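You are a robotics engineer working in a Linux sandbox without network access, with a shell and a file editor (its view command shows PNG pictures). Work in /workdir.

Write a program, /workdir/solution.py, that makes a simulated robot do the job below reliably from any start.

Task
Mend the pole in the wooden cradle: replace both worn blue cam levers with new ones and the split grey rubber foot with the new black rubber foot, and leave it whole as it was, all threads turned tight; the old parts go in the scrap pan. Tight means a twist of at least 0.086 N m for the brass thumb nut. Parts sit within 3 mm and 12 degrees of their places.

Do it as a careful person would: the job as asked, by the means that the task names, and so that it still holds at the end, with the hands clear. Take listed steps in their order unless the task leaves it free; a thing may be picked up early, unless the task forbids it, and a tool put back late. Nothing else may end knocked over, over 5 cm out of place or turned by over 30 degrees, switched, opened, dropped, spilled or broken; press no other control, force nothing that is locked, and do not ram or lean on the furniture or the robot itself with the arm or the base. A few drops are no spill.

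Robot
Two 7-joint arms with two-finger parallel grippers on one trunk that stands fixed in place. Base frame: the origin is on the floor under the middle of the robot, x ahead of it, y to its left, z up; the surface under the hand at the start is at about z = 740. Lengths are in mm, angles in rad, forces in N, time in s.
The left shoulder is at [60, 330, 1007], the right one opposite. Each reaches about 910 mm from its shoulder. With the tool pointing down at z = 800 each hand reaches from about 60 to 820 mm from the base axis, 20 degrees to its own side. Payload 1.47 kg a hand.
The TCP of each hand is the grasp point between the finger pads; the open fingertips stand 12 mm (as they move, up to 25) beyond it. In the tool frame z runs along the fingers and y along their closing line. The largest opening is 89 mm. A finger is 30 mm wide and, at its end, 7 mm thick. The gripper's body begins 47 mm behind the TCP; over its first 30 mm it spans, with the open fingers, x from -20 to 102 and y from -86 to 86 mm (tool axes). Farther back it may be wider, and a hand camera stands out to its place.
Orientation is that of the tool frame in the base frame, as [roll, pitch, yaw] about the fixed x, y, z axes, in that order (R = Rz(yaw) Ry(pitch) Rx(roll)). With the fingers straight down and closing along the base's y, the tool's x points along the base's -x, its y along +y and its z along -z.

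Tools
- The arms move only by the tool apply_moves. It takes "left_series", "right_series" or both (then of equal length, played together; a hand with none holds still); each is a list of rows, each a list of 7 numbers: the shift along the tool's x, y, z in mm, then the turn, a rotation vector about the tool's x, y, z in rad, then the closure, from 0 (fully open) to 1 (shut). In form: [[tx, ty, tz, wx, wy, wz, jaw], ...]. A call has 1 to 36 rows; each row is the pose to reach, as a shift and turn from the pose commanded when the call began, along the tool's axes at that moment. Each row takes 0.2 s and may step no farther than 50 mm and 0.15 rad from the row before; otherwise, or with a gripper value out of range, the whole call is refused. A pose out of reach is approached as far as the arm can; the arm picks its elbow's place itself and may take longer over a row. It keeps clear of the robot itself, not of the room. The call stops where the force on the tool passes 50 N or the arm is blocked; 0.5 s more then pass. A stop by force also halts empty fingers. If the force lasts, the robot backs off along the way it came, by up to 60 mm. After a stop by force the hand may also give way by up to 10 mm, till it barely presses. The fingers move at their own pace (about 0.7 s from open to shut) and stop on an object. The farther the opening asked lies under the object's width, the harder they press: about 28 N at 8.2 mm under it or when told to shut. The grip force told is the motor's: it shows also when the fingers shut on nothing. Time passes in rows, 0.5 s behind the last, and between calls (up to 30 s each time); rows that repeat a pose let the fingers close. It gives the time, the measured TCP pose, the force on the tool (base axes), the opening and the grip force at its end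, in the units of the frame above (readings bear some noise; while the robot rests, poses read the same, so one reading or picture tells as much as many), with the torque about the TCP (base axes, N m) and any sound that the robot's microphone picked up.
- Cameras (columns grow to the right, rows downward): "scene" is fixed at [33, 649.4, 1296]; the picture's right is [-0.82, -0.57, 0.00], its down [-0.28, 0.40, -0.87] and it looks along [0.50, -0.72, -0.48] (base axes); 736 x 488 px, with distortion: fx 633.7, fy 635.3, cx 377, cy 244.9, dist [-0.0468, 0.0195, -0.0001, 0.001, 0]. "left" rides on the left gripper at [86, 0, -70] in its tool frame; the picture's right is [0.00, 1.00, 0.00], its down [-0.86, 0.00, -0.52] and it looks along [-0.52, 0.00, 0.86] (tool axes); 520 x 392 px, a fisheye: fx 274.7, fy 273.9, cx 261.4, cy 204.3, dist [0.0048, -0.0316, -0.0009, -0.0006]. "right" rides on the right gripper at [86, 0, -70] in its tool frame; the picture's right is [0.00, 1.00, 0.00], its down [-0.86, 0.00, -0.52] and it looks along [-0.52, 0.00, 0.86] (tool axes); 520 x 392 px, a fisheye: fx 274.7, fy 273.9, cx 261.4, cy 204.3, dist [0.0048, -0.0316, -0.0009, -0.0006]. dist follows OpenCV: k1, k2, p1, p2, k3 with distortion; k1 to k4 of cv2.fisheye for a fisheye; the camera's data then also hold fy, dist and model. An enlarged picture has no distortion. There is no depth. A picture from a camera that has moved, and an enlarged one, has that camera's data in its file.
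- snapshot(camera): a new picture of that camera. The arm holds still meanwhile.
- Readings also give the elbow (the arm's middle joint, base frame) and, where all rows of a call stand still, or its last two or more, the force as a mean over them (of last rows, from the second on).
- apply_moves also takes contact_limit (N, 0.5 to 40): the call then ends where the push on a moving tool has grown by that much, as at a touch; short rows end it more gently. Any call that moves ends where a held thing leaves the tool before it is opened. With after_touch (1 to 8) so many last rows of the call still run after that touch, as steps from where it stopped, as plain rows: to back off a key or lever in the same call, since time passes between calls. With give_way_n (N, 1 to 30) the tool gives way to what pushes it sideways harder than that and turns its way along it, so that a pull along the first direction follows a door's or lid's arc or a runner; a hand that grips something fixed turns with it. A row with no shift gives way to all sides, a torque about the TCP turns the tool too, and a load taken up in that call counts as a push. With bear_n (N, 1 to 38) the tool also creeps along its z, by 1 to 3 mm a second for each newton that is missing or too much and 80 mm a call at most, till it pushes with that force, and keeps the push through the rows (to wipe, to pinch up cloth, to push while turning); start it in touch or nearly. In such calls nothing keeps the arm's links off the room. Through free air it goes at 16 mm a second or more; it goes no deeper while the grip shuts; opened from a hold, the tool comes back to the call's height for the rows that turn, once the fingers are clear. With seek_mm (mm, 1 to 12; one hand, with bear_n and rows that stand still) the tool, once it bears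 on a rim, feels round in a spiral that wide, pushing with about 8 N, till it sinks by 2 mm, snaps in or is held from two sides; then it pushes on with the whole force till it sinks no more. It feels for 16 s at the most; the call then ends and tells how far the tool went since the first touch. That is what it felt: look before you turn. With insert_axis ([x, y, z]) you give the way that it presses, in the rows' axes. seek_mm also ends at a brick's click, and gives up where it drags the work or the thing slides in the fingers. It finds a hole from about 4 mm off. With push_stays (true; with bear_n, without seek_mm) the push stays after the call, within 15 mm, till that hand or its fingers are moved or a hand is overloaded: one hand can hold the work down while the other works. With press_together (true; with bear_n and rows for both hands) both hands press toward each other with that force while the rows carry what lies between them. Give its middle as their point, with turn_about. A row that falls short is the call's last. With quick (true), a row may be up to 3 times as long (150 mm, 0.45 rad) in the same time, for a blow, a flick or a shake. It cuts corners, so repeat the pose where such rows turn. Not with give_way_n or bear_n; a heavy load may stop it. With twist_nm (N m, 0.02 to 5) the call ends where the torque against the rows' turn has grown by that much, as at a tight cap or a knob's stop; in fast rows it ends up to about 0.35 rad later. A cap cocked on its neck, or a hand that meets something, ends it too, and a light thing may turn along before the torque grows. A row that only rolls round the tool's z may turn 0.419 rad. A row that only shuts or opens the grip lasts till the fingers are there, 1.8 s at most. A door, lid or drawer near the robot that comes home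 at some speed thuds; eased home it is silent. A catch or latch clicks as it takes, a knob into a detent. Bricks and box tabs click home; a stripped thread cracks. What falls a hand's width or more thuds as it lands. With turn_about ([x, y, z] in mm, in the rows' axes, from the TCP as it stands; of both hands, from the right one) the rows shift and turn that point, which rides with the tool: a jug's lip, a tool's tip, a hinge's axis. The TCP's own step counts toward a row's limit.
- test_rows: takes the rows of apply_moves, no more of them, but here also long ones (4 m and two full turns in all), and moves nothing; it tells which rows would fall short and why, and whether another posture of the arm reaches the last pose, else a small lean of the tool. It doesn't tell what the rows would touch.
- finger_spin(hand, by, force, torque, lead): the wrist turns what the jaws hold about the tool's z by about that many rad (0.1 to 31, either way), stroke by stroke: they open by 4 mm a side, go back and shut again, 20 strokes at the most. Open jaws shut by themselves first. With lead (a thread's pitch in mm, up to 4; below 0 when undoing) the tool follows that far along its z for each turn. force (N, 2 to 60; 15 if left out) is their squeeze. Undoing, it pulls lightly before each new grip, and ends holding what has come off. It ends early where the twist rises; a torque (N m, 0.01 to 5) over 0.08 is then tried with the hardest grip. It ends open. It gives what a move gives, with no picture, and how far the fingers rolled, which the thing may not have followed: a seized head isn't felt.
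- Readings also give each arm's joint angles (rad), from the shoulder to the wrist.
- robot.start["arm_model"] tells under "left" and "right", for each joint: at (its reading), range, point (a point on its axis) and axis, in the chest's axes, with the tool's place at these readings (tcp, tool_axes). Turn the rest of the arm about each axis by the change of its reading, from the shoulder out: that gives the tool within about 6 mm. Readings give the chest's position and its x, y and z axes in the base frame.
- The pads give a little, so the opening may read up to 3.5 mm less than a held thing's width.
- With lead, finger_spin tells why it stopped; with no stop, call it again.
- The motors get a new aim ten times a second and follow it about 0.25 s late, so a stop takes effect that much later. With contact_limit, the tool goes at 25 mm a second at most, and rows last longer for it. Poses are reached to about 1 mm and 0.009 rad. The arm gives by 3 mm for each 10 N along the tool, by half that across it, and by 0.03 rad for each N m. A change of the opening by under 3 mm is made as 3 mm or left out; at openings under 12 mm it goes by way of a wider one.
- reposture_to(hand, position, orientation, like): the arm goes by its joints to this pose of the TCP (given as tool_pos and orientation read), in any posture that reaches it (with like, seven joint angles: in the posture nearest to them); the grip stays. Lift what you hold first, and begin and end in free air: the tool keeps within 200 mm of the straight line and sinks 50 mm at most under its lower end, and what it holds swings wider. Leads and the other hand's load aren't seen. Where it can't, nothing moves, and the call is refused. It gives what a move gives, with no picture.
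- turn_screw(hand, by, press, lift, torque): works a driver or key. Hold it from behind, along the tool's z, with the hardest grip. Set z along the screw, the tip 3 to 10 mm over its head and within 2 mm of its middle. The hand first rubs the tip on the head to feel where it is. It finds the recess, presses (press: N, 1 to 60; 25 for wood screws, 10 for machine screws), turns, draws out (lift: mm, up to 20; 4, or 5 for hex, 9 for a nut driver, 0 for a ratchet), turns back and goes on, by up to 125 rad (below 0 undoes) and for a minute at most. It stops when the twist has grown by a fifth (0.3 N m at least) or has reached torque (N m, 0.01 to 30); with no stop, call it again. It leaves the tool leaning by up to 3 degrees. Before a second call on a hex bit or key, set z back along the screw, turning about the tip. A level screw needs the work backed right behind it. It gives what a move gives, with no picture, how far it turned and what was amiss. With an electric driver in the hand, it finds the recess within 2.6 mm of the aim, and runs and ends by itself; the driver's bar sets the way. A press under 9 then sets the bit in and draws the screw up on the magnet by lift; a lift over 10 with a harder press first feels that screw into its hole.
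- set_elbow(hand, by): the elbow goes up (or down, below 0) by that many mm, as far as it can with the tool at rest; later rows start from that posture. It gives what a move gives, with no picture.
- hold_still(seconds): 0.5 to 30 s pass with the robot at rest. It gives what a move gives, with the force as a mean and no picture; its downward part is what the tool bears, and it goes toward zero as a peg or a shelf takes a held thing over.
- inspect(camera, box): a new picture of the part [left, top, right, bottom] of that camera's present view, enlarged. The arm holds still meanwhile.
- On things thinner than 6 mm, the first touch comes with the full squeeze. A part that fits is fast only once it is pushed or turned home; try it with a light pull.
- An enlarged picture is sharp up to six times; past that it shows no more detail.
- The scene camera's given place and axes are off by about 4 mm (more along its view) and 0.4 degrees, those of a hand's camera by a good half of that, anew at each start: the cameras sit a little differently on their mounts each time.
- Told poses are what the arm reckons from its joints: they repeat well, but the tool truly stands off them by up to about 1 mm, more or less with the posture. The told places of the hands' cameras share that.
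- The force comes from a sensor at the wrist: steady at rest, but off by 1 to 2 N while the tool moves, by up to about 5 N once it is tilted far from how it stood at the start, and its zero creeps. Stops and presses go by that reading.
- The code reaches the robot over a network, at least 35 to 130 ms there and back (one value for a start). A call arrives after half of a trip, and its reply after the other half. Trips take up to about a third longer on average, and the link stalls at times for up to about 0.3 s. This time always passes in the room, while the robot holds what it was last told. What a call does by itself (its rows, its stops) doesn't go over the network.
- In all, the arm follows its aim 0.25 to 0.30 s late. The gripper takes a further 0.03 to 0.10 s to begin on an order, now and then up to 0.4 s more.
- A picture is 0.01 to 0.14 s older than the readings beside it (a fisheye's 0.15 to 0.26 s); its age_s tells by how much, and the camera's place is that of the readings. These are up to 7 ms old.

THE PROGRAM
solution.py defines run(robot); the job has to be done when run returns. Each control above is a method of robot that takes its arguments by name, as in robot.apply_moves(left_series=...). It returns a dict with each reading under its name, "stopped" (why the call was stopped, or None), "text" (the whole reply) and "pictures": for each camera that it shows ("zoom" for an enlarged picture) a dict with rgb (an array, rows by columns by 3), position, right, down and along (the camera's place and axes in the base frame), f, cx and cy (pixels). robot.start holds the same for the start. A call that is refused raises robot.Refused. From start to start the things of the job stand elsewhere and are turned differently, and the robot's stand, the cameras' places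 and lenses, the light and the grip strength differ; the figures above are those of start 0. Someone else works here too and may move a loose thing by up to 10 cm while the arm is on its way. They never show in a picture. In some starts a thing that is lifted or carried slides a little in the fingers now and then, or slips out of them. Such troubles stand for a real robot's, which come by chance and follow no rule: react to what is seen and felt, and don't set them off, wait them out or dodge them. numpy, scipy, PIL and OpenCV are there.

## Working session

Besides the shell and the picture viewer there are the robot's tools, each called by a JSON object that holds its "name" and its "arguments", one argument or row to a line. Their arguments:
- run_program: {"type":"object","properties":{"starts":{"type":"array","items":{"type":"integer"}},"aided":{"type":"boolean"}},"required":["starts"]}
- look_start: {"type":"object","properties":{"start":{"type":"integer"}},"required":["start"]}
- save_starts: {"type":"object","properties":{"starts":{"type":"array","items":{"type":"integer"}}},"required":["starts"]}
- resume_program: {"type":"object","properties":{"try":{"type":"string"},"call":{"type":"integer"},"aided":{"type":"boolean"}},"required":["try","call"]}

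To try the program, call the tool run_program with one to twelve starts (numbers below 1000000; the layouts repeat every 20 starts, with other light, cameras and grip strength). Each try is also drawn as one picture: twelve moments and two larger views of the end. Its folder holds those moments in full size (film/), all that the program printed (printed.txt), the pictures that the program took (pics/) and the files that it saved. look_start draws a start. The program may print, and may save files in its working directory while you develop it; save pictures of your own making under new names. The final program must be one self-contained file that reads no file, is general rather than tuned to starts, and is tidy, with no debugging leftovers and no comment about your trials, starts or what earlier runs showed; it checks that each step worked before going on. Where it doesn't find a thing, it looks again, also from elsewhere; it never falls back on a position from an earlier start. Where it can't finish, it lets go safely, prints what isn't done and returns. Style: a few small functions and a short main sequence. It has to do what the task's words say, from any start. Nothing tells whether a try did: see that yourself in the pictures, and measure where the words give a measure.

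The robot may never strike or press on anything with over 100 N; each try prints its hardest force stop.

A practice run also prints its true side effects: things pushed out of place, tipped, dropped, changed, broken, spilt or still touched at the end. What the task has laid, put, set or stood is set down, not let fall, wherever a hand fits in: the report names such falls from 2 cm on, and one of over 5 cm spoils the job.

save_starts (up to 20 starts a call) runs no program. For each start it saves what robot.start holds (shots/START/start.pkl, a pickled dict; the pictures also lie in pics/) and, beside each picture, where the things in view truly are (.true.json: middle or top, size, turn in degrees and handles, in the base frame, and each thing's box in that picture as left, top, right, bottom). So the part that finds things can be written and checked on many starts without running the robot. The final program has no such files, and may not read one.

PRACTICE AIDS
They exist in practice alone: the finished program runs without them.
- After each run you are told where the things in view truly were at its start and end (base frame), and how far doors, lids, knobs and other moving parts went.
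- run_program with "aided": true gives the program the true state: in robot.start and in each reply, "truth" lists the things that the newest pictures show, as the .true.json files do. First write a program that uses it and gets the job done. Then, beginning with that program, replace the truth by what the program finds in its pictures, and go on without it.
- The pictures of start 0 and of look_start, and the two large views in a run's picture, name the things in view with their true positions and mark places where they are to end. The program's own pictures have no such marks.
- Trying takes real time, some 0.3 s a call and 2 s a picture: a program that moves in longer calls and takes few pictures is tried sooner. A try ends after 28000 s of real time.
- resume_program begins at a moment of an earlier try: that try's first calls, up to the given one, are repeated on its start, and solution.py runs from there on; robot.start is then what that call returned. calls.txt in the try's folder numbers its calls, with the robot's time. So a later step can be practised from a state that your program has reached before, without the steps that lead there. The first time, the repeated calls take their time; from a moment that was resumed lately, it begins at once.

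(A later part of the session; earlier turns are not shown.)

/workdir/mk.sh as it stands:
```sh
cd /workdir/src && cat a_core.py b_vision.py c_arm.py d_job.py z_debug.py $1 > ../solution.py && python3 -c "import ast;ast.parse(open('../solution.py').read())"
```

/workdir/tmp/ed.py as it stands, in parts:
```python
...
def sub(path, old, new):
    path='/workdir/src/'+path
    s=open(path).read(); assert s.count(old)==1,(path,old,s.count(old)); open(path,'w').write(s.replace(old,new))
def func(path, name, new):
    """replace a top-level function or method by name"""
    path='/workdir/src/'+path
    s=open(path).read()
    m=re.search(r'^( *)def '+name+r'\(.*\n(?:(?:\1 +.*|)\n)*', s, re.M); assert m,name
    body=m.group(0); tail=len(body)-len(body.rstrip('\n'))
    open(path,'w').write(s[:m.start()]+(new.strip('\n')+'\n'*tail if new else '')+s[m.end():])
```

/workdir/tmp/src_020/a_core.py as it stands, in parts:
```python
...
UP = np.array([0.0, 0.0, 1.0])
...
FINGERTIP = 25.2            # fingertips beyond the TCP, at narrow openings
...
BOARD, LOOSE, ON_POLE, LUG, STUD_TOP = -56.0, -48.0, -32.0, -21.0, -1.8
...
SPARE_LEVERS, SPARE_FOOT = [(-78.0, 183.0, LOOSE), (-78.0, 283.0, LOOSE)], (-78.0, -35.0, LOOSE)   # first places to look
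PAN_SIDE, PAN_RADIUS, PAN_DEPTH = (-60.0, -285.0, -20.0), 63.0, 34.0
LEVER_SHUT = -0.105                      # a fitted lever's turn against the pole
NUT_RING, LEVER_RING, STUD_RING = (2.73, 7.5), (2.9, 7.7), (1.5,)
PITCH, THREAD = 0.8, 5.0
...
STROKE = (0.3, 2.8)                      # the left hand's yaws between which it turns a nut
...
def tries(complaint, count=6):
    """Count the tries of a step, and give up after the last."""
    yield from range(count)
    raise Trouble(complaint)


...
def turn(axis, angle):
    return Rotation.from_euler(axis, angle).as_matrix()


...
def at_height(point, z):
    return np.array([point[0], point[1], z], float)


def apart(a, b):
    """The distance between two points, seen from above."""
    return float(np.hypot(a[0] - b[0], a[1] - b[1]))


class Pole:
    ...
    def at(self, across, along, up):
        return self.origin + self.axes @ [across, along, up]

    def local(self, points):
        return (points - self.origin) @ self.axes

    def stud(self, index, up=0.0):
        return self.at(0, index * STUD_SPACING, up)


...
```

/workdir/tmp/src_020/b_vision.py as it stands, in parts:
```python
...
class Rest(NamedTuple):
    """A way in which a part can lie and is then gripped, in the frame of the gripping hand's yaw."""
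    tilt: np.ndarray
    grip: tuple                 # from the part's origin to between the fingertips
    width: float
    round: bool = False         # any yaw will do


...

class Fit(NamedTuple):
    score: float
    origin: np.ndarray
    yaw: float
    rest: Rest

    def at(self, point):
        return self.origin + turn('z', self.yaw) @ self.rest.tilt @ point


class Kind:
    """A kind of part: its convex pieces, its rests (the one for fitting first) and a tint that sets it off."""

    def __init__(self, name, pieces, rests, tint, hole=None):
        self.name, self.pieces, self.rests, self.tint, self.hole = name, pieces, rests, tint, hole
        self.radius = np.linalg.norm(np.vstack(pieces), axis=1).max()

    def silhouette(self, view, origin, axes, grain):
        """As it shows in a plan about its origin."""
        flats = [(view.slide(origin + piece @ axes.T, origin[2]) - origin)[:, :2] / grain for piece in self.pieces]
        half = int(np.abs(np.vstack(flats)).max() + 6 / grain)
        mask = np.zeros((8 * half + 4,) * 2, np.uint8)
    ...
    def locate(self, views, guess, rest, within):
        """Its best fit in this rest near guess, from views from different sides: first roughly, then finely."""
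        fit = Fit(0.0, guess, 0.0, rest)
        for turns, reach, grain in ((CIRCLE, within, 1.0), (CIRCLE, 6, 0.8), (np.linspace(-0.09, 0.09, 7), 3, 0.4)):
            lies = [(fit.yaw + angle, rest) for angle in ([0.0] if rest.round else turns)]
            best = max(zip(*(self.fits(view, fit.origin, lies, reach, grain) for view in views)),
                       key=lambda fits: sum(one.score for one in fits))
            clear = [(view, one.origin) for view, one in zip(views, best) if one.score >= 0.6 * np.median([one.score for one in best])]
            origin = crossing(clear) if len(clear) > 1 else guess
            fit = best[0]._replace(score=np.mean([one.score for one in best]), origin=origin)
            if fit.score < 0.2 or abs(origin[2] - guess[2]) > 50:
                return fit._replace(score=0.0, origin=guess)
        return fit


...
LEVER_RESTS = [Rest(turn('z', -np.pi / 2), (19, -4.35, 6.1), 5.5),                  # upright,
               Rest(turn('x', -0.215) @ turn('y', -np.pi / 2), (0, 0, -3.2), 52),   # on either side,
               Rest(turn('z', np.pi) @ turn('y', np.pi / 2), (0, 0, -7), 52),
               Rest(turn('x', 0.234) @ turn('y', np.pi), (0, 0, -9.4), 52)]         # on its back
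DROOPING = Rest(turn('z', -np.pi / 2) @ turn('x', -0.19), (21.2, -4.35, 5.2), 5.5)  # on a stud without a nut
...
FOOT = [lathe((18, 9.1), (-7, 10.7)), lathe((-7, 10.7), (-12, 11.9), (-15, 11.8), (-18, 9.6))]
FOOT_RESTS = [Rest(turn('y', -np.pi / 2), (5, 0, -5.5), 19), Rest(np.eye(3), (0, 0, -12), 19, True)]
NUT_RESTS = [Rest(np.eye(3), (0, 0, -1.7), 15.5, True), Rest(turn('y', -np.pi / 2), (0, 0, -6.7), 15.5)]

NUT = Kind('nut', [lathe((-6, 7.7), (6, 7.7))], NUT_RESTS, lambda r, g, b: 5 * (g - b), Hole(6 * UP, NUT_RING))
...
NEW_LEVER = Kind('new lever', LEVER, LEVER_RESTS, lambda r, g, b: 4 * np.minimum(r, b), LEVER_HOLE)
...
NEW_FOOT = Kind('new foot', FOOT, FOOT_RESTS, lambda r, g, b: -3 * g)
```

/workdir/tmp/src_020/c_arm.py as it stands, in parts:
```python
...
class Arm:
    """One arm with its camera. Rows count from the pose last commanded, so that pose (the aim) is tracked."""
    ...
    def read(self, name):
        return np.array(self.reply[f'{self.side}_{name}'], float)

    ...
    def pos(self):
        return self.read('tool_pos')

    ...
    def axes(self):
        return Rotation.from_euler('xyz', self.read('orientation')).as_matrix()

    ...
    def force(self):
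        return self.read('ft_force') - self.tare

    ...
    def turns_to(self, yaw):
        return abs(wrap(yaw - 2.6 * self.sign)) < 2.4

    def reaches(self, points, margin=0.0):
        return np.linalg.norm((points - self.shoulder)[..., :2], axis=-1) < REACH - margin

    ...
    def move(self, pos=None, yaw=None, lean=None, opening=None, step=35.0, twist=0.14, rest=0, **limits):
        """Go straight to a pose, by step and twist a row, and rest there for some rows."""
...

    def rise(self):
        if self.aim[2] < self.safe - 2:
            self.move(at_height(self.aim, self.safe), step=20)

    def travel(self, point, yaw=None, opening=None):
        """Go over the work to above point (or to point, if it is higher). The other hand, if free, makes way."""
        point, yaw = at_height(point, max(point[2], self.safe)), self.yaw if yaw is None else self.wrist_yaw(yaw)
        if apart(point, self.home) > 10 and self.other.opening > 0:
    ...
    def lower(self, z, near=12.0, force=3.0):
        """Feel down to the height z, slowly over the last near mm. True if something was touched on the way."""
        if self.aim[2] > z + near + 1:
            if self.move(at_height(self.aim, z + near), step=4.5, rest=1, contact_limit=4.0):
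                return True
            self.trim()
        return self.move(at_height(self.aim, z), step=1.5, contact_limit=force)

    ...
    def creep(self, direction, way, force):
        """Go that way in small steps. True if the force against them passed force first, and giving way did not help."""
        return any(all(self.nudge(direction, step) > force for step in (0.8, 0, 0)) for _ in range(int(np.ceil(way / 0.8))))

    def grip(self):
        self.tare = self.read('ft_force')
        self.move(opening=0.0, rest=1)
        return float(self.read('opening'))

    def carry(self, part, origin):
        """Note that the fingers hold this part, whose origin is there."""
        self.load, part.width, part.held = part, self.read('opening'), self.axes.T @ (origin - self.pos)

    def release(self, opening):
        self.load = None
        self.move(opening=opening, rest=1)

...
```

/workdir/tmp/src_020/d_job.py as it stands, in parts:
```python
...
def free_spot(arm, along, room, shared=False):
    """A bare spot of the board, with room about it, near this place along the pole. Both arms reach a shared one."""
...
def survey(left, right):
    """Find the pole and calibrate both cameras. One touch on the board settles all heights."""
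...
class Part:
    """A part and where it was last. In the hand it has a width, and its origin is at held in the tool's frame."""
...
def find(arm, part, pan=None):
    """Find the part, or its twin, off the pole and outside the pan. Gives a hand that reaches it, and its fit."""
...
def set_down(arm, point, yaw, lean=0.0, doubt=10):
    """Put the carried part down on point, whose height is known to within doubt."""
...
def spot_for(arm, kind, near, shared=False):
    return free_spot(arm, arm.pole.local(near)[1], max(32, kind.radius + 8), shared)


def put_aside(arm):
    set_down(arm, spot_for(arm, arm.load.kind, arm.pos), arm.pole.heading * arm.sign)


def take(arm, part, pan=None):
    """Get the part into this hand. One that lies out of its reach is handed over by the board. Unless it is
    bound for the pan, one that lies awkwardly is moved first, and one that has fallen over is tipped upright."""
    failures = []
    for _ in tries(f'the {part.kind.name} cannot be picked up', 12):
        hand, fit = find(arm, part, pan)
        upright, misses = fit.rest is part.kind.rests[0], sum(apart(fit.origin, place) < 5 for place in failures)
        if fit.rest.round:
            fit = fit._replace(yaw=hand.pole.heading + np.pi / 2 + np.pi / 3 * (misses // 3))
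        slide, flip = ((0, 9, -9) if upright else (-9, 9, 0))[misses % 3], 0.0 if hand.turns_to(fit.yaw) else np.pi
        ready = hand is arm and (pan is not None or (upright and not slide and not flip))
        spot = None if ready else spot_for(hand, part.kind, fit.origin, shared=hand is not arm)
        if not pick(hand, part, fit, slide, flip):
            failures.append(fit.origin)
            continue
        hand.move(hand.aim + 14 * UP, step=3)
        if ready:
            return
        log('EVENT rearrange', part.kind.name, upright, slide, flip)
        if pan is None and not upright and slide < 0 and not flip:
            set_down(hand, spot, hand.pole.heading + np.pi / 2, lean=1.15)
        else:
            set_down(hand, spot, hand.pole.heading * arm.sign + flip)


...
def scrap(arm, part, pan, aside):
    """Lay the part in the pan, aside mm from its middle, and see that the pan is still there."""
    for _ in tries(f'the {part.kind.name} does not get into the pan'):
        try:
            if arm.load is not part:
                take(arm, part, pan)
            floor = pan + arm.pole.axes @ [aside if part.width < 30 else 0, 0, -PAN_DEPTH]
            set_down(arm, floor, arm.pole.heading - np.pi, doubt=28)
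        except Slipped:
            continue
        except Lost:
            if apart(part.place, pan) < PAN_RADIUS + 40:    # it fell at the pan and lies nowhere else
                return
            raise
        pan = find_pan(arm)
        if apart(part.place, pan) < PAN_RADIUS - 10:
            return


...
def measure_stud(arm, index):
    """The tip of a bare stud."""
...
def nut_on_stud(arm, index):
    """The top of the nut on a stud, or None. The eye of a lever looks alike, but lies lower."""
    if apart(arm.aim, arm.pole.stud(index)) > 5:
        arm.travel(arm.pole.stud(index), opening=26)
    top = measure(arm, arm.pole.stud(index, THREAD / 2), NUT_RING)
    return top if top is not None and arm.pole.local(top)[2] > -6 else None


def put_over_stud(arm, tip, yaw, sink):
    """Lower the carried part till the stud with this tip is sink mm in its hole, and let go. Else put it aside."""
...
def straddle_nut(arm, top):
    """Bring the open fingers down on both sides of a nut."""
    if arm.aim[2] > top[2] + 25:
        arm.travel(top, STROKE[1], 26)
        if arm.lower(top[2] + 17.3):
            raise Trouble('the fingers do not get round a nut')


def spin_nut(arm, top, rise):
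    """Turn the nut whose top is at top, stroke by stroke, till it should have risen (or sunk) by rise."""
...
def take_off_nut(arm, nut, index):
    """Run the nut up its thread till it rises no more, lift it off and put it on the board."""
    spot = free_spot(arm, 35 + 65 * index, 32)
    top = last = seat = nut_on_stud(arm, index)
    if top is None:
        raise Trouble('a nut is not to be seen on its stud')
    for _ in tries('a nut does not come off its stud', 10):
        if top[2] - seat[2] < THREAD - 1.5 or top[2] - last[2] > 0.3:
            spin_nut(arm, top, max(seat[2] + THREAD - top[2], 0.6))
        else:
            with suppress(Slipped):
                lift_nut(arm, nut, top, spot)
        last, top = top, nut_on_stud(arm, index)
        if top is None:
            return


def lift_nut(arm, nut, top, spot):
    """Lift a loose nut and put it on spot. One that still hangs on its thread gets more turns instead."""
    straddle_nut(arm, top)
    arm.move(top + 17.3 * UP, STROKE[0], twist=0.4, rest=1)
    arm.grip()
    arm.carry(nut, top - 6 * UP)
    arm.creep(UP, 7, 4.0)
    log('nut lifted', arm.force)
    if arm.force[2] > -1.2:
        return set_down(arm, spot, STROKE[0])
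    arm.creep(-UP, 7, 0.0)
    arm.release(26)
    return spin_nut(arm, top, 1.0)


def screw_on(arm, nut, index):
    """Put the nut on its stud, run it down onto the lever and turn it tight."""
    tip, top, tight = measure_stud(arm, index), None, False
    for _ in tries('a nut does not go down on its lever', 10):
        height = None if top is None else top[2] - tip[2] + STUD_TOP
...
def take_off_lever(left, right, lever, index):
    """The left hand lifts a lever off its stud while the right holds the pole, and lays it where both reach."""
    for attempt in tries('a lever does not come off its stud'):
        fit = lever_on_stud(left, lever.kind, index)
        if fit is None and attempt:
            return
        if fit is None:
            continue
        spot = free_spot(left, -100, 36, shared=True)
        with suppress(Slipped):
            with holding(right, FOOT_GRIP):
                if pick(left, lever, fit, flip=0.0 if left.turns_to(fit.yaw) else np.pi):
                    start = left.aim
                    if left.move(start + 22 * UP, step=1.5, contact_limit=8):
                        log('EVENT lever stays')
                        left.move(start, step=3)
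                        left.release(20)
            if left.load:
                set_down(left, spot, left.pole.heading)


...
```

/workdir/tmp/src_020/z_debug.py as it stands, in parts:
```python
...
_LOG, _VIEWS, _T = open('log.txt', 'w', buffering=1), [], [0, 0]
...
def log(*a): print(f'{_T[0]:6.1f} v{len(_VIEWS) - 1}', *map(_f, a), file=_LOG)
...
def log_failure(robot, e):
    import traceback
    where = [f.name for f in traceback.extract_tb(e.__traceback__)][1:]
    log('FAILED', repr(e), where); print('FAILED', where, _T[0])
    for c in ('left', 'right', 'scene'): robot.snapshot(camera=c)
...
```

View /workdir/tmp/s1.png

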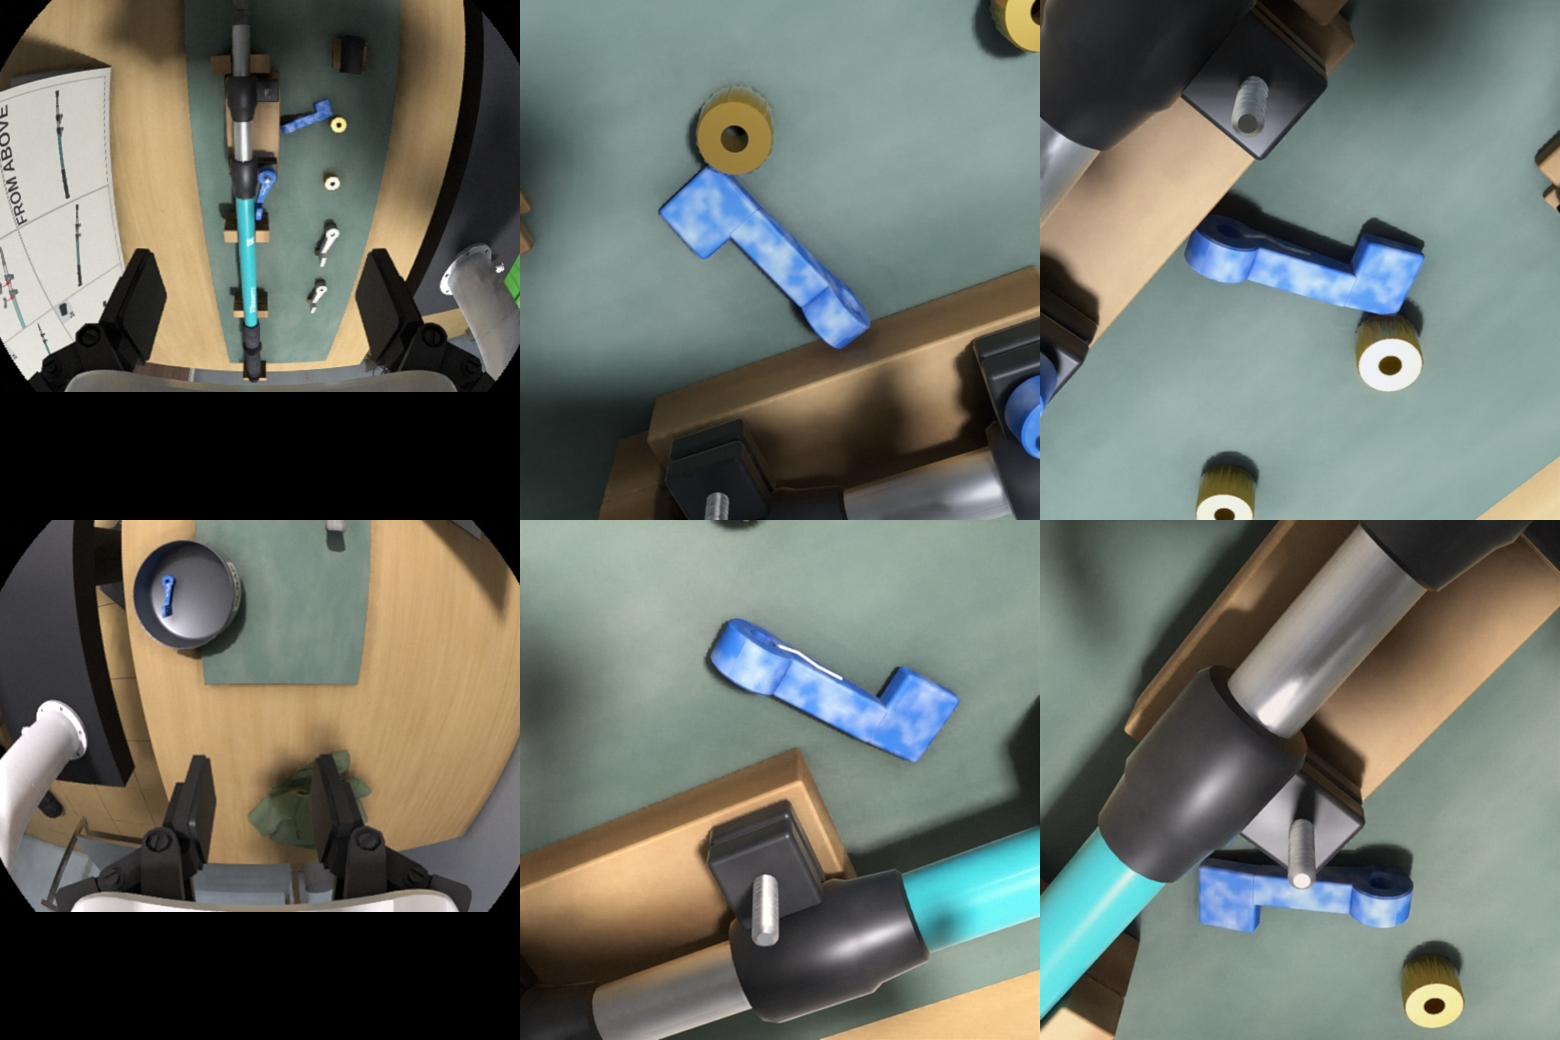

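```bash
cd /workdir && awk '$1>449 && $1<512' runs/020_start46/log.txt | grep -v ' ring ' | sed 's/ J .*//' | cut -c1-260
```

```text
 449.1   ~r [300.0 -450.3 1006.7] e [0.1 -0.1 -0.4] y -1.57 F [0.2 0.5 0.0] op 45.2 5  
 451.1   ~l [442.9 86.0 865.4] e [0.1 0.7 0.3] y 1.50 F [-0.6 0.0 -0.3] op 5.5 2  
 452.9   ~l [424.4 55.8 865.2] e [-0.4 0.1 0.1] y 1.52 F [-0.4 0.2 -0.1] op 0.0 4  
 452.9 v39 EVENT SLIPPED old lever [-11.9 10.2 55.1]
 454.2   ~l [436.3 45.4 865.0] e [-0.0 -0.2 -0.1] y 1.52 F [-0.5 0.2 0.0] op 88.7 3  
 455.8   ~l [436.4 45.7 865.0] e [0.1 0.1 -0.1] y 0.40 F [-0.5 0.0 0.2] op 88.7 5  
 458.0   ~l [436.6 45.7 865.1] e [0.3 0.1 0.0] y 2.20 F [-0.4 0.0 -0.2] op 88.7 7  
 460.2   ~l [435.8 45.8 865.1] e [-0.5 0.2 0.0] y 4.00 F [-0.3 0.2 0.4] op 88.7 7  
 460.2 v42 examine old lever [5.1] [0.0 0.0 -21.0]
 460.2 v42 seen old lever 0.51 rest 0 [0.2 19.1 -7.9] yaw -0.06
 466.6   ~l [395.8 -25.1 924.1] e [0.0 -0.0 0.5] y 1.26 F [-0.6 0.2 0.0] op 88.7 20  
 469.1   ~l [381.8 -49.7 944.4] e [0.2 0.1 0.3] y 0.30 F [-0.6 -0.2 -0.3] op 88.7 9  
 469.1 v43 spot [-70.0 -100.0 -56.0] 36.00
 473.3   ~l [299.5 449.9 1007.8] e [-0.4 0.1 0.7] y 1.57 F [-0.5 0.0 0.2] op 88.7 17  
 479.0   ~r [435.4 -136.4 883.4] e [-0.2 0.5 -0.2] y -4.31 F [0.1 0.4 0.2] op 45.2 20  
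 480.7   ~r [455.8 -90.0 865.4] e [-0.1 -0.1 0.3] y -4.72 F [0.0 0.3 0.1] op 45.2 5  
 483.7   ~r [456.1 -90.2 816.3] e [0.2 -0.3 0.2] y -4.72 F [0.1 0.4 0.1] op 45.2 12  
 486.1   ~r [456.1 -89.8 804.1] e [0.2 0.2 -0.0] y -4.72 F [0.0 0.4 0.1] op 45.2 9  
 487.6   ~r [456.5 -89.9 804.1] e [0.6 0.1 -0.0] y -4.72 F [1.6 0.3 0.2] op 22.8 2  
 491.0   ~l [441.7 85.6 864.7] e [-0.4 -0.1 -0.4] y 1.51 F [-0.5 0.1 0.1] op 18.8 14  
 492.9   ~l [442.4 85.4 844.4] e [0.4 -0.3 -0.2] y 1.51 F [-0.3 0.2 0.3] op 18.8 6  
 495.1   ~l [442.3 86.1 832.6] e [0.2 0.5 0.0] y 1.51 F [-0.5 0.3 0.2] op 18.8 8  
 496.3   ~l [442.3 86.1 832.6] e [0.2 0.5 0.0] y 1.51 F [-0.4 0.4 0.1] op 4.8 2  
 496.3 v43 picked old lever [0.2 0.4 0.0] [4.8] 0.00 0.00
 500.0   ~l [442.2 85.5 854.9] e [0.1 -0.1 0.3] y 1.51 F [-0.5 0.3 -0.4] op 4.8 15  
 501.2   ~r [456.0 -90.0 803.9] e [0.1 -0.0 -0.2] y -4.72 F [0.1 0.5 0.0] op 45.2 2  
 501.9   ~r [455.8 -89.9 816.5] e [-0.1 0.1 -48.6] y -4.72 F [0.2 0.6 0.4] op 45.2 4 stopped in row 1 (left hand): the held thing left the tool; the commanded pose is now the measured one 
 501.9 v43 EVENT right [455.8 -89.9 816.5] None stopped in row 1 (left hand): the held thing left the tool; the commanded pose is now the measured one False
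 506.5   ~r [320.1 -403.9 982.7] e [-0.1 -0.7 0.5] y -1.98 F [0.0 0.4 0.0] op 45.2 20  
 508.2   ~r [299.7 -450.7 1007.1] e [-0.2 -0.5 0.0] y -1.57 F [0.1 0.5 0.1] op 45.2 5  
 510.0   ~l [441.6 85.8 865.4] e [-0.5 0.2 0.3] y 1.51 F [-0.3 0.1 -0.2] op 0.0 1  
 510.0 v43 EVENT SLIPPED old lever [5.3 40.1 55.3]
 511.4   ~l [435.9 45.4 865.2] e [-0.4 -0.2 0.1] y 1.51 F [-0.4 0.1 0.0] op 88.7 4  
```

```bash
cd /workdir && cat > tmp/e1.py <<'E'
exec(open('tmp/ed.py').read())
func('c_arm.py','rise','''
    def rise(self):
        for _ in tries(f'the {self.side} hand does not get clear of the work', 4):
            if self.aim[2] > self.safe - 2:
                return
            self.move(at_height(self.aim, self.safe), step=20)
''')
sub('a_core.py',"LEVER_SHUT =","CRADLE = (-15.0, 55.0)                   # from and to, across\nLEVER_SHUT =")
sub('b_vision.py','''    grip: tuple                 # from the part's origin to between the fingertips
''','''    grip: tuple                 # from the part's origin to between the fingertips, to fit it or to tip it upright
''')
sub('b_vision.py',"fit = Fit(0.0, guess, 0.0, rest)","fit = Fit(0.0, guess, np.pi, rest)")
sub('b_vision.py',"(0, 0, -3.2), 52),   #","(-9, 0, -3.2), 52),  #")
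sub('b_vision.py',"(0, 0, -7), 52)","(-9, 0, -7), 52)")
sub('b_vision.py',"(0, 0, -9.4), 52)]         #","(-9, 0, -9.4), 52)]        #")
sub('b_vision.py',"(0, 0, -12), 19, True)","(-9, 0, -12), 19, True)")
sub('b_vision.py',"(0, 0, -6.7), 15.5)","(-9, 0, -6.7), 15.5)")
sub('b_vision.py','''class Fit(NamedTuple):''','''class Grip(NamedTuple):
    point: np.ndarray           # between the fingertips
    yaw: float
    width: float


class Fit(NamedTuple):''')
sub('b_vision.py','''        return self.origin + turn('z', self.yaw) @ self.rest.tilt @ point
''','''        return self.origin + turn('z', self.yaw) @ self.rest.tilt @ point

    def proper_grip(self):
        return Grip(self.origin + turn('z', self.yaw) @ self.rest.grip, self.yaw, self.rest.width)

    def end_grips(self, kind):
        """Makeshift grips on its ends, for where something is in the way of the proper one."""
        for yaw in (self.yaw, self.yaw + np.pi / 2):
            body = np.vstack(kind.pieces) @ self.rest.tilt.T @ turn('z', yaw - self.yaw)
            for x in (body[:, 0].min() - 3, body[:, 0].max() + 3):
                end = body[np.abs(body[:, 0] - x) < 15, 1]
                point = [x, end.min() + np.ptp(end) / 2, body[:, 2].min() + 2.5]
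                yield Grip(self.origin + turn('z', yaw) @ point, yaw, np.ptp(end))
''')
func('d_job.py','pick','''
def pick(arm, part, fit, grip=None):
    """Grip the part as it lies, from the other way round if the wrist asks for it. True if it is held."""
    point, yaw, width = grip or fit.proper_grip()
    point, opening = point + FINGERTIP * UP, 1.1 * width + 13
    arm.travel(point, yaw if arm.turns_to(yaw) else yaw + np.pi, opening)
    if arm.lower(point[2]):
        arm.move(arm.aim + UP)
    if arm.pos[2] < point[2] + 5 and abs(arm.grip() - width) < 2 + 0.15 * width:
        log('picked', part.kind.name, arm.pos - point, arm.read('opening'), width)
        arm.carry(part, fit.origin)
        return True
    log('EVENT missed', part.kind.name, arm.pos - point, arm.read('opening'), width)
    arm.release(opening)
    return False


def hindrance(pole, grip, misses):
    """How far the open fingers would reach in over the cradle, and more for each like grip that has missed."""
    spread = np.abs(pole.axes[:, 0] @ turn('z', grip.yaw)) @ [15, 0.55 * grip.width + 14, 0]
    across = pole.local(grip.point)[0]
    alike = [miss for miss in misses if apart(miss.point, grip.point) < 4 and abs(np.sin(miss.yaw - grip.yaw)) < 0.3]
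    return max(0, spread + min(across - CRADLE[0], CRADLE[1] - across)) + 30 * len(alike)
''')
func('d_job.py','take','''
def take(arm, part, pan=None):
    """Get the part into this hand. One that lies out of its reach is handed over by the board. Unless it is
    bound for the pan, one that lies awkwardly is moved first, and one that has fallen over is tipped upright."""
    misses = []
    for _ in tries(f'the {part.kind.name} cannot be picked up', 12):
        hand, fit = find(arm, part, pan)
        grips = [fit.proper_grip(), *fit.end_grips(part.kind)]
        choice = np.argmin([hindrance(hand.pole, grip, misses) - 10 * (grip is grips[0]) for grip in grips])
        proper, upright = choice == 0 and hand.turns_to(fit.yaw), fit.rest is part.kind.rests[0]
        ready = hand is arm and (pan is not None or (proper and upright))
        spot = None if ready else spot_for(hand, part.kind, fit.origin, shared=hand is not arm)
        log('choice', choice, np.array([hindrance(hand.pole, grip, misses) for grip in grips]), proper, upright, ready)
        if not pick(hand, part, fit, grips[choice]):
            misses.append(grips[choice])
            continue
        hand.move(hand.aim + 14 * UP, step=3)
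        if ready:
            return
        if pan is None and proper and not upright:
            set_down(hand, spot, hand.pole.heading + np.pi / 2, lean=1.15)
        else:
            set_down(hand, spot, 1.8 * hand.sign + hand.yaw - fit.yaw)
''')
sub('d_job.py',"[aside if part.width < 30 else 0, 0, -PAN_DEPTH]","[aside * (np.hypot(*part.held[:2]) + part.width / 2 < 26), 0, -PAN_DEPTH]")
sub('d_job.py',"if pick(left, lever, fit, flip=0.0 if left.turns_to(fit.yaw) else np.pi):","if pick(left, lever, fit):")
func('d_job.py','lift_nut','''
def lift_nut(arm, nut, top, spot):
    """Turn the nut off its thread under a light pull and put it on spot. One that still hangs on gets more turns."""
    straddle_nut(arm, top)
    arm.move(top + 17.3 * UP, STROKE[0], twist=0.4, rest=1)
    arm.grip()
    arm.carry(nut, top - 6 * UP)
    arm.creep(UP, 3, 4.0)
    log('nut pulled', arm.force)
    arm.move(yaw=STROKE[1], twist=0.2, rest=1)
    arm.creep(UP, 4, 4.0)
    log('nut lifted', arm.force)
    if arm.force[2] > -1.2:
        set_down(arm, spot, STROKE[1])
    else:
        arm.creep(-UP, 7, 0.0)
        arm.release(26)
        spin_nut(arm, top, 1.0)
''')
E
python3 tmp/e1.py && cat > src/t_rec.py <<'E'


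# practice only: drop parts on purpose and get them back
def _drop(arm, rng):
    pole = arm.pole
    while True:
        p = pole.at(rng.uniform(-95, 10), rng.uniform(-110, 200), 55)
        if arm.reaches(p, 20): break
    part = arm.load
    arm.travel(p, rng.uniform(0.5, 3.0) * arm.sign)
    arm.move(arm.aim + [*rng.normal(0, 10, 2), 0], opening=float(part.width) + 10)
    part.place, arm.load = arm.pos, None
    log('DROP', part.kind.name, pole.local(arm.pos))

def _practise(left, right):
    rng = np.random.default_rng(int(np.asarray(left.lens['rgb'], float).sum()) + _SEED)
    survey(left, right)
    pole = left.pole
    nut = Part(NUT, pole.stud(0))
    take_off_nut(left, nut, 0)
    # put the nut back on the stud and take it off again
    if _BACK:
        tip = measure_stud(left, 0) if False else pole.stud(0, STUD_TOP)
        take(left, nut); put_over_stud(left, tip, STROKE[1], 12 + STUD_TOP - THREAD)
        top = nut_on_stud(left, 0)
        if top is not None:
            lift_nut(left, nut, top, free_spot(left, 35, 32) if False else nut.place)
            log('TRIAL back', nut_on_stud(left, 0))
    jobs = [(left, nut), (left, Part(NEW_LEVER, pole.at(*SPARE_LEVERS[0]))), (right, Part(NEW_FOOT, pole.at(*SPARE_FOOT)))]
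    for arm, part in jobs:
        for k in range(_N[part.kind.name] + 1):
            t0 = _T[0]
            try:
                for _ in tries('slips'):
                    with suppress(Slipped):
                        take(arm, part); break
                log('TRIAL ok', part.kind.name, k, _T[0] - t0)
                if k < _N[part.kind.name]: _drop(arm, rng)
                else: put_aside(arm)
            except Trouble as e:
                log('TRIAL FAILED', part.kind.name, k, e)
                if arm.load: arm.release(60)
                arm.rise()
                break

def run(robot):
    left, right = Arm(robot, 'left'), Arm(robot, 'right')
    left.other, right.other = right, left
    try: _practise(left, right)
    except (Trouble, robot.Refused) as e: log_failure(robot, e)
    finally: pickle.dump(_VIEWS, open('views.pkl', 'wb'))
_SEED, _BACK, _N = 0, True, {'nut': 4, 'new lever': 4, 'new foot': 2}
E
sh mk.sh t_rec.py && python3 tmp/lint.py
```

```text
undefined set()
unused set()
```

{"name": "run_program", "arguments": {
  "starts": [61,46,72,93]
}}

```text
start 61: the program ran to its end; ended at 1222 s after 639 calls; force stops 0; side effects: none; picture: runs/021_start61/film.png
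truly, at the start (base frame, mm): white cam lever middle [560.0, 428.0, 770.0], turned -90.0 degrees; white cam lever middle [560.0, 328.0, 770.0], turned -90.0 degrees; brass thumb nut middle [636.0, 220.0, 805.0], turned -90.0 degrees; brass thumb nut middle [636.0, 145.0, 805.0], turned -90.0 degrees; black rubber foot middle [558.0, 110.0, 767.0], turned -90.0 degrees; worn blue cam lever middle [638.0, 238.0, 799.0], turned -90.0 degrees; worn blue cam lever middle [638.0, 163.0, 799.0], turned -90.0 degrees; split grey rubber foot middle [658.0, 16.0, 787.0], turned 180.0 degrees; scrap pan middle [611.0, -141.0, 773.0], turned 7.0 degrees
truly, at the end (base frame, mm): white cam lever middle [560.0, 428.0, 770.0], turned -90.0 degrees; white cam lever middle [561.0, 220.0, 764.0], turned -83.0 degrees; brass thumb nut middle [637.0, 220.0, 805.0], turned -90.0 degrees; brass thumb nut middle [637.0, 145.0, 810.0], turned 116.0 degrees; black rubber foot middle [566.0, 30.0, 765.0], turned 17.0 degrees; worn blue cam lever middle [639.0, 238.0, 799.0], turned -90.0 degrees; worn blue cam lever middle [638.0, 164.0, 797.0], turned -88.0 degrees; split grey rubber foot middle [659.0, 16.0, 787.0], turned -180.0 degrees; scrap pan middle [611.0, -141.0, 773.0], turned 7.0 degrees; pole service board middle [608.0, 240.0, 769.0], turned -90.0 degrees; teal hire pole middle [650.0, 335.0, 793.0], turned -90.0 degrees; pole leaflet middle [834.0, 326.0, 873.0], turned -88.0 degrees

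start 46: the program ran to its end; ended at 1167 s after 660 calls; force stops 0; side effects: none; picture: runs/021_start46/film.png
truly, at the start (base frame, mm): white cam lever middle [360.0, 328.0, 770.0], turned -90.0 degrees; white cam lever middle [360.0, 228.0, 770.0], turned -90.0 degrees; brass thumb nut middle [436.0, 120.0, 805.0], turned -90.0 degrees; brass thumb nut middle [436.0, 45.0, 805.0], turned -90.0 degrees; black rubber foot middle [358.0, 10.0, 767.0], turned -90.0 degrees; worn blue cam lever middle [438.0, 138.0, 799.0], turned -90.0 degrees; worn blue cam lever middle [438.0, 63.0, 799.0], turned -90.0 degrees; split grey rubber foot middle [458.0, -84.0, 787.0], turned 180.0 degrees; scrap pan middle [289.0, -175.0, 770.0], turned -75.0 degrees; teal hire pole middle [450.0, 235.0, 793.0], turned -90.0 degrees; pole service board middle [408.0, 140.0, 769.0], turned -90.0 degrees; pole leaflet middle [735.0, 200.0, 873.0], turned -101.0 degrees
truly, at the end (base frame, mm): white cam lever middle [360.0, 328.0, 770.0], turned -90.0 degrees; white cam lever middle [387.0, 135.0, 764.0], turned -109.0 degrees; brass thumb nut middle [436.0, 121.0, 805.0], turned -90.0 degrees; brass thumb nut middle [437.0, 46.0, 810.0], turned 94.0 degrees; black rubber foot middle [337.0, 97.0, 765.0], turned -12.0 degrees; worn blue cam lever middle [438.0, 139.0, 799.0], turned -90.0 degrees; worn blue cam lever middle [438.0, 65.0, 797.0], turned -88.0 degrees; split grey rubber foot middle [458.0, -83.0, 787.0], turned -180.0 degrees; scrap pan middle [288.0, -175.0, 770.0], turned -75.0 degrees; pole service board middle [408.0, 140.0, 769.0], turned -90.0 degrees; teal hire pole middle [450.0, 236.0, 793.0], turned -90.0 degrees; pole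 leaflet middle [735.0, 200.0, 873.0], turned -101.0 degrees

start 72: the program ran to its end; ended at 1359 s after 768 calls; force stops 0; side effects: pole board is still touched; picture: runs/021_start72/film.png
truly, at the start (base frame, mm): white cam lever middle [510.0, 278.0, 770.0], turned -90.0 degrees; white cam lever middle [510.0, 178.0, 770.0], turned -90.0 degrees; brass thumb nut middle [586.0, 70.0, 805.0], turned -90.0 degrees; brass thumb nut middle [586.0, -5.0, 805.0], turned -90.0 degrees; black rubber foot middle [508.0, -40.0, 767.0], turned -90.0 degrees; worn blue cam lever middle [588.0, 88.0, 799.0], turned -90.0 degrees; worn blue cam lever middle [588.0, 13.0, 799.0], turned -90.0 degrees; split grey rubber foot middle [608.0, -134.0, 787.0], turned 180.0 degrees; scrap pan middle [570.0, -258.0, 773.0], turned -152.0 degrees; teal hire pole middle [600.0, 185.0, 793.0], turned -90.0 degrees; pole service board middle [558.0, 90.0, 769.0], turned -90.0 degrees
truly, at the end (base frame, mm): white cam lever middle [509.0, 278.0, 770.0], turned -90.0 degrees; white cam lever middle [557.0, -43.0, 762.0], turned 172.0 degrees; brass thumb nut middle [586.0, 70.0, 805.0], turned -90.0 degrees; brass thumb nut middle [586.0, -5.0, 810.0], turned 105.0 degrees; black rubber foot middle [552.0, 154.0, 765.0], turned -27.0 degrees; worn blue cam lever middle [588.0, 89.0, 799.0], turned -90.0 degrees; worn blue cam lever middle [588.0, 14.0, 797.0], turned -88.0 degrees; split grey rubber foot middle [608.0, -134.0, 787.0], turned 180.0 degrees; scrap pan middle [570.0, -258.0, 773.0], turned -152.0 degrees; pole service board middle [558.0, 89.0, 769.0], turned -90.0 degrees; teal hire pole middle [600.0, 185.0, 793.0], turned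 -90.0 degrees; pole leaflet middle [844.0, 21.0, 873.0], turned -109.0 degrees; green hiking shorts middle [629.0, -592.0, 773.0], its own corners (two of the hem, then the upper outer ends) [[582.0, -582.0, 741.0], [587.0, -699.0, 741.0], [696.0, -714.0, 745.0], [722.0, -565.0, 743.0]], the middle of its top edge [651.0, -669.0, 741.0], 19% lying open

start 93: the program ran to its end; ended at 250 s after 132 calls; force stops 0; side effects: none; picture: runs/021_start93/film.png
truly, at the start (base frame, mm): white cam lever middle [410.0, 328.0, 770.0], turned -90.0 degrees; white cam lever middle [410.0, 228.0, 770.0], turned -90.0 degrees; brass thumb nut middle [486.0, 120.0, 805.0], turned -90.0 degrees; brass thumb nut middle [486.0, 45.0, 805.0], turned -90.0 degrees; black rubber foot middle [408.0, 10.0, 767.0], turned -90.0 degrees; worn blue cam lever middle [488.0, 138.0, 799.0], turned -90.0 degrees; worn blue cam lever middle [488.0, 63.0, 799.0], turned -90.0 degrees; split grey rubber foot middle [508.0, -84.0, 787.0], turned 180.0 degrees; scrap pan middle [401.0, -251.0, 773.0], turned -14.0 degrees; teal hire pole middle [501.0, 235.0, 793.0], turned -90.0 degrees; pole service board middle [458.0, 140.0, 769.0], turned -90.0 degrees; pole leaflet middle [821.0, 226.0, 873.0], turned -69.0 degrees
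truly, at the end (base frame, mm): white cam lever middle [410.0, 328.0, 770.0], turned -90.0 degrees; white cam lever middle [410.0, 228.0, 770.0], turned -90.0 degrees; brass thumb nut middle [487.0, 119.0, 805.0], turned -90.0 degrees; brass thumb nut middle [417.0, 79.0, 761.0], turned 99.0 degrees; black rubber foot middle [408.0, 10.0, 767.0], turned -90.0 degrees; worn blue cam lever middle [489.0, 137.0, 799.0], turned -90.0 degrees; worn blue cam lever middle [489.0, 63.0, 797.0], turned -89.0 degrees; split grey rubber foot middle [509.0, -85.0, 787.0], turned 179.0 degrees; scrap pan middle [401.0, -251.0, 773.0], turned -14.0 degrees; pole service board middle [458.0, 140.0, 769.0], turned -90.0 degrees; teal hire pole middle [501.0, 234.0, 793.0], turned -90.0 degrees; green hiking shorts middle [529.0, -543.0, 773.0], its own corners (two of the hem, then the upper outer ends) [[481.0, -533.0, 741.0], [487.0, -650.0, 741.0], [596.0, -664.0, 745.0], [622.0, -515.0, 743.0]], the middle of its top edge [550.0, -619.0, 741.0], 19% lying open; pole leaflet middle [821.0, 226.0, 873.0], turned -69.0 degrees
FAILED ['_practise', 'put_over_stud', 'travel', 'rise', 'move', '<genexpr>', 'follow'] 249.3
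```

```bash
cd /workdir && grep -v '~' runs/021_start61/log.txt | grep -E "nut pulled|nut lifted|TRIAL|FAILED|EVENT|over stud|measured" | cut -c1-130 | head -50; echo; awk '$1>150' runs/021_start93/log.txt | grep -v '~' | grep -vE ' (ring|meeting) ' | cut -c1-140
```

```text
  74.8 v13 measured 2.73 [-0.0 0.0 0.5]
 181.6 v16 measured 2.73 [0.8 0.3 5.0]
 198.7 v19 measured 2.73 [0.3 -0.1 5.0]
 205.6 v19 nut pulled [-0.3 -0.4 -0.2]
 214.5 v19 nut lifted [-0.1 -0.5 -0.3]
 235.5 v22 measured 2.73 [0.4 0.1 -8.8]
 281.0 v26 over stud miss [0.2 0.1 4.8] depth 4.77 [-0.3 -0.7 4.1]
 289.1 v29 measured 2.73 [0.0 -0.2 4.9]
 295.9 v29 nut pulled [0.0 0.4 -1.2]
 304.9 v29 nut lifted [-0.2 0.5 -1.9]
 348.0 v32 measured 2.73 [0.7 0.1 5.1]
 348.0 v32 TRIAL back [637.8 145.9 815.3]
 455.4 v65 EVENT unwind left [0.4 -0.1 -0.4] [2.8 -1.0 -2.3 0.8 -0.7 1.6 -1.3]
 537.0 v84 TRIAL FAILED nut 0 the nut is nowhere to be seen
 571.4 v87 TRIAL ok new lever 0 34.40
 603.1 v90 EVENT missed new lever [0.2 -0.0 10.8] [18.8] 5.50
 678.9 v97 TRIAL ok new lever 1 102.00
 712.4 v100 TRIAL ok new lever 2 27.90
 745.4 v103 TRIAL ok new lever 3 27.50
 800.4 v111 EVENT missed new lever [-0.0 -0.1 13.1] [69.6] 52
 832.1 v115 EVENT left [607.2 276.4 793.8] None stopped in row 1 (left hand): the held thing left the tool; the commanded pose is 
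 832.1 v115 EVENT missed new lever [3.8 7.3 11.6] [0.0] 52.00
 860.1 v119 EVENT missed new lever [-0.6 -3.3 49.7] [70.0] 52
 983.7 v130 TRIAL ok new lever 4 233.60
1032.7 v134 TRIAL ok new foot 0 31.70
1174.2 v149 TRIAL ok new foot 1 136.50
1205.0 v152 TRIAL ok new foot 2 23.80

 177.9 v16 measured 2.73 [0.9 -0.1 4.7]
 194.2 v19 measured 2.73 [0.9 -0.1 4.7]
 200.7 v19 nut pulled [0.3 -0.1 -0.1]
 209.1 v19 nut lifted [0.3 0.1 0.1]
 218.4 v19 set down [0.4 0.1 -2.6]
 228.8 v22 measured 2.73 [0.7 -0.1 -9.4]
 235.8 v25 examine nut [6.7 5.1] [-70.0 35.0 -48.0]
 235.8 v25 hole [-0.0 -0.1 1.0]
 235.8 v25 seen nut 0.77 rest 0 [-68.5 34.8 -49.7] yaw 1.57
 235.8 v25 choice 0 [0.0 0.0 0.0 0.0 0.0] True True True
 246.5 v25 picked nut [0.4 -0.5 -0.1] [16.0] 15.50
 249.3 v25 EVENT left [419.1 80.3 853.4] None stopped in row 4 (left hand): the held thing left the tool; the commanded pose is now the meas
 249.3 v25 EVENT SLIPPED nut [-68.4 35.3 43.1]
 249.3 v25 FAILED Slipped('a part slipped out of the fingers') ['_practise', 'put_over_stud', 'travel', 'rise', 'move', '<genexpr>', 'follow
```

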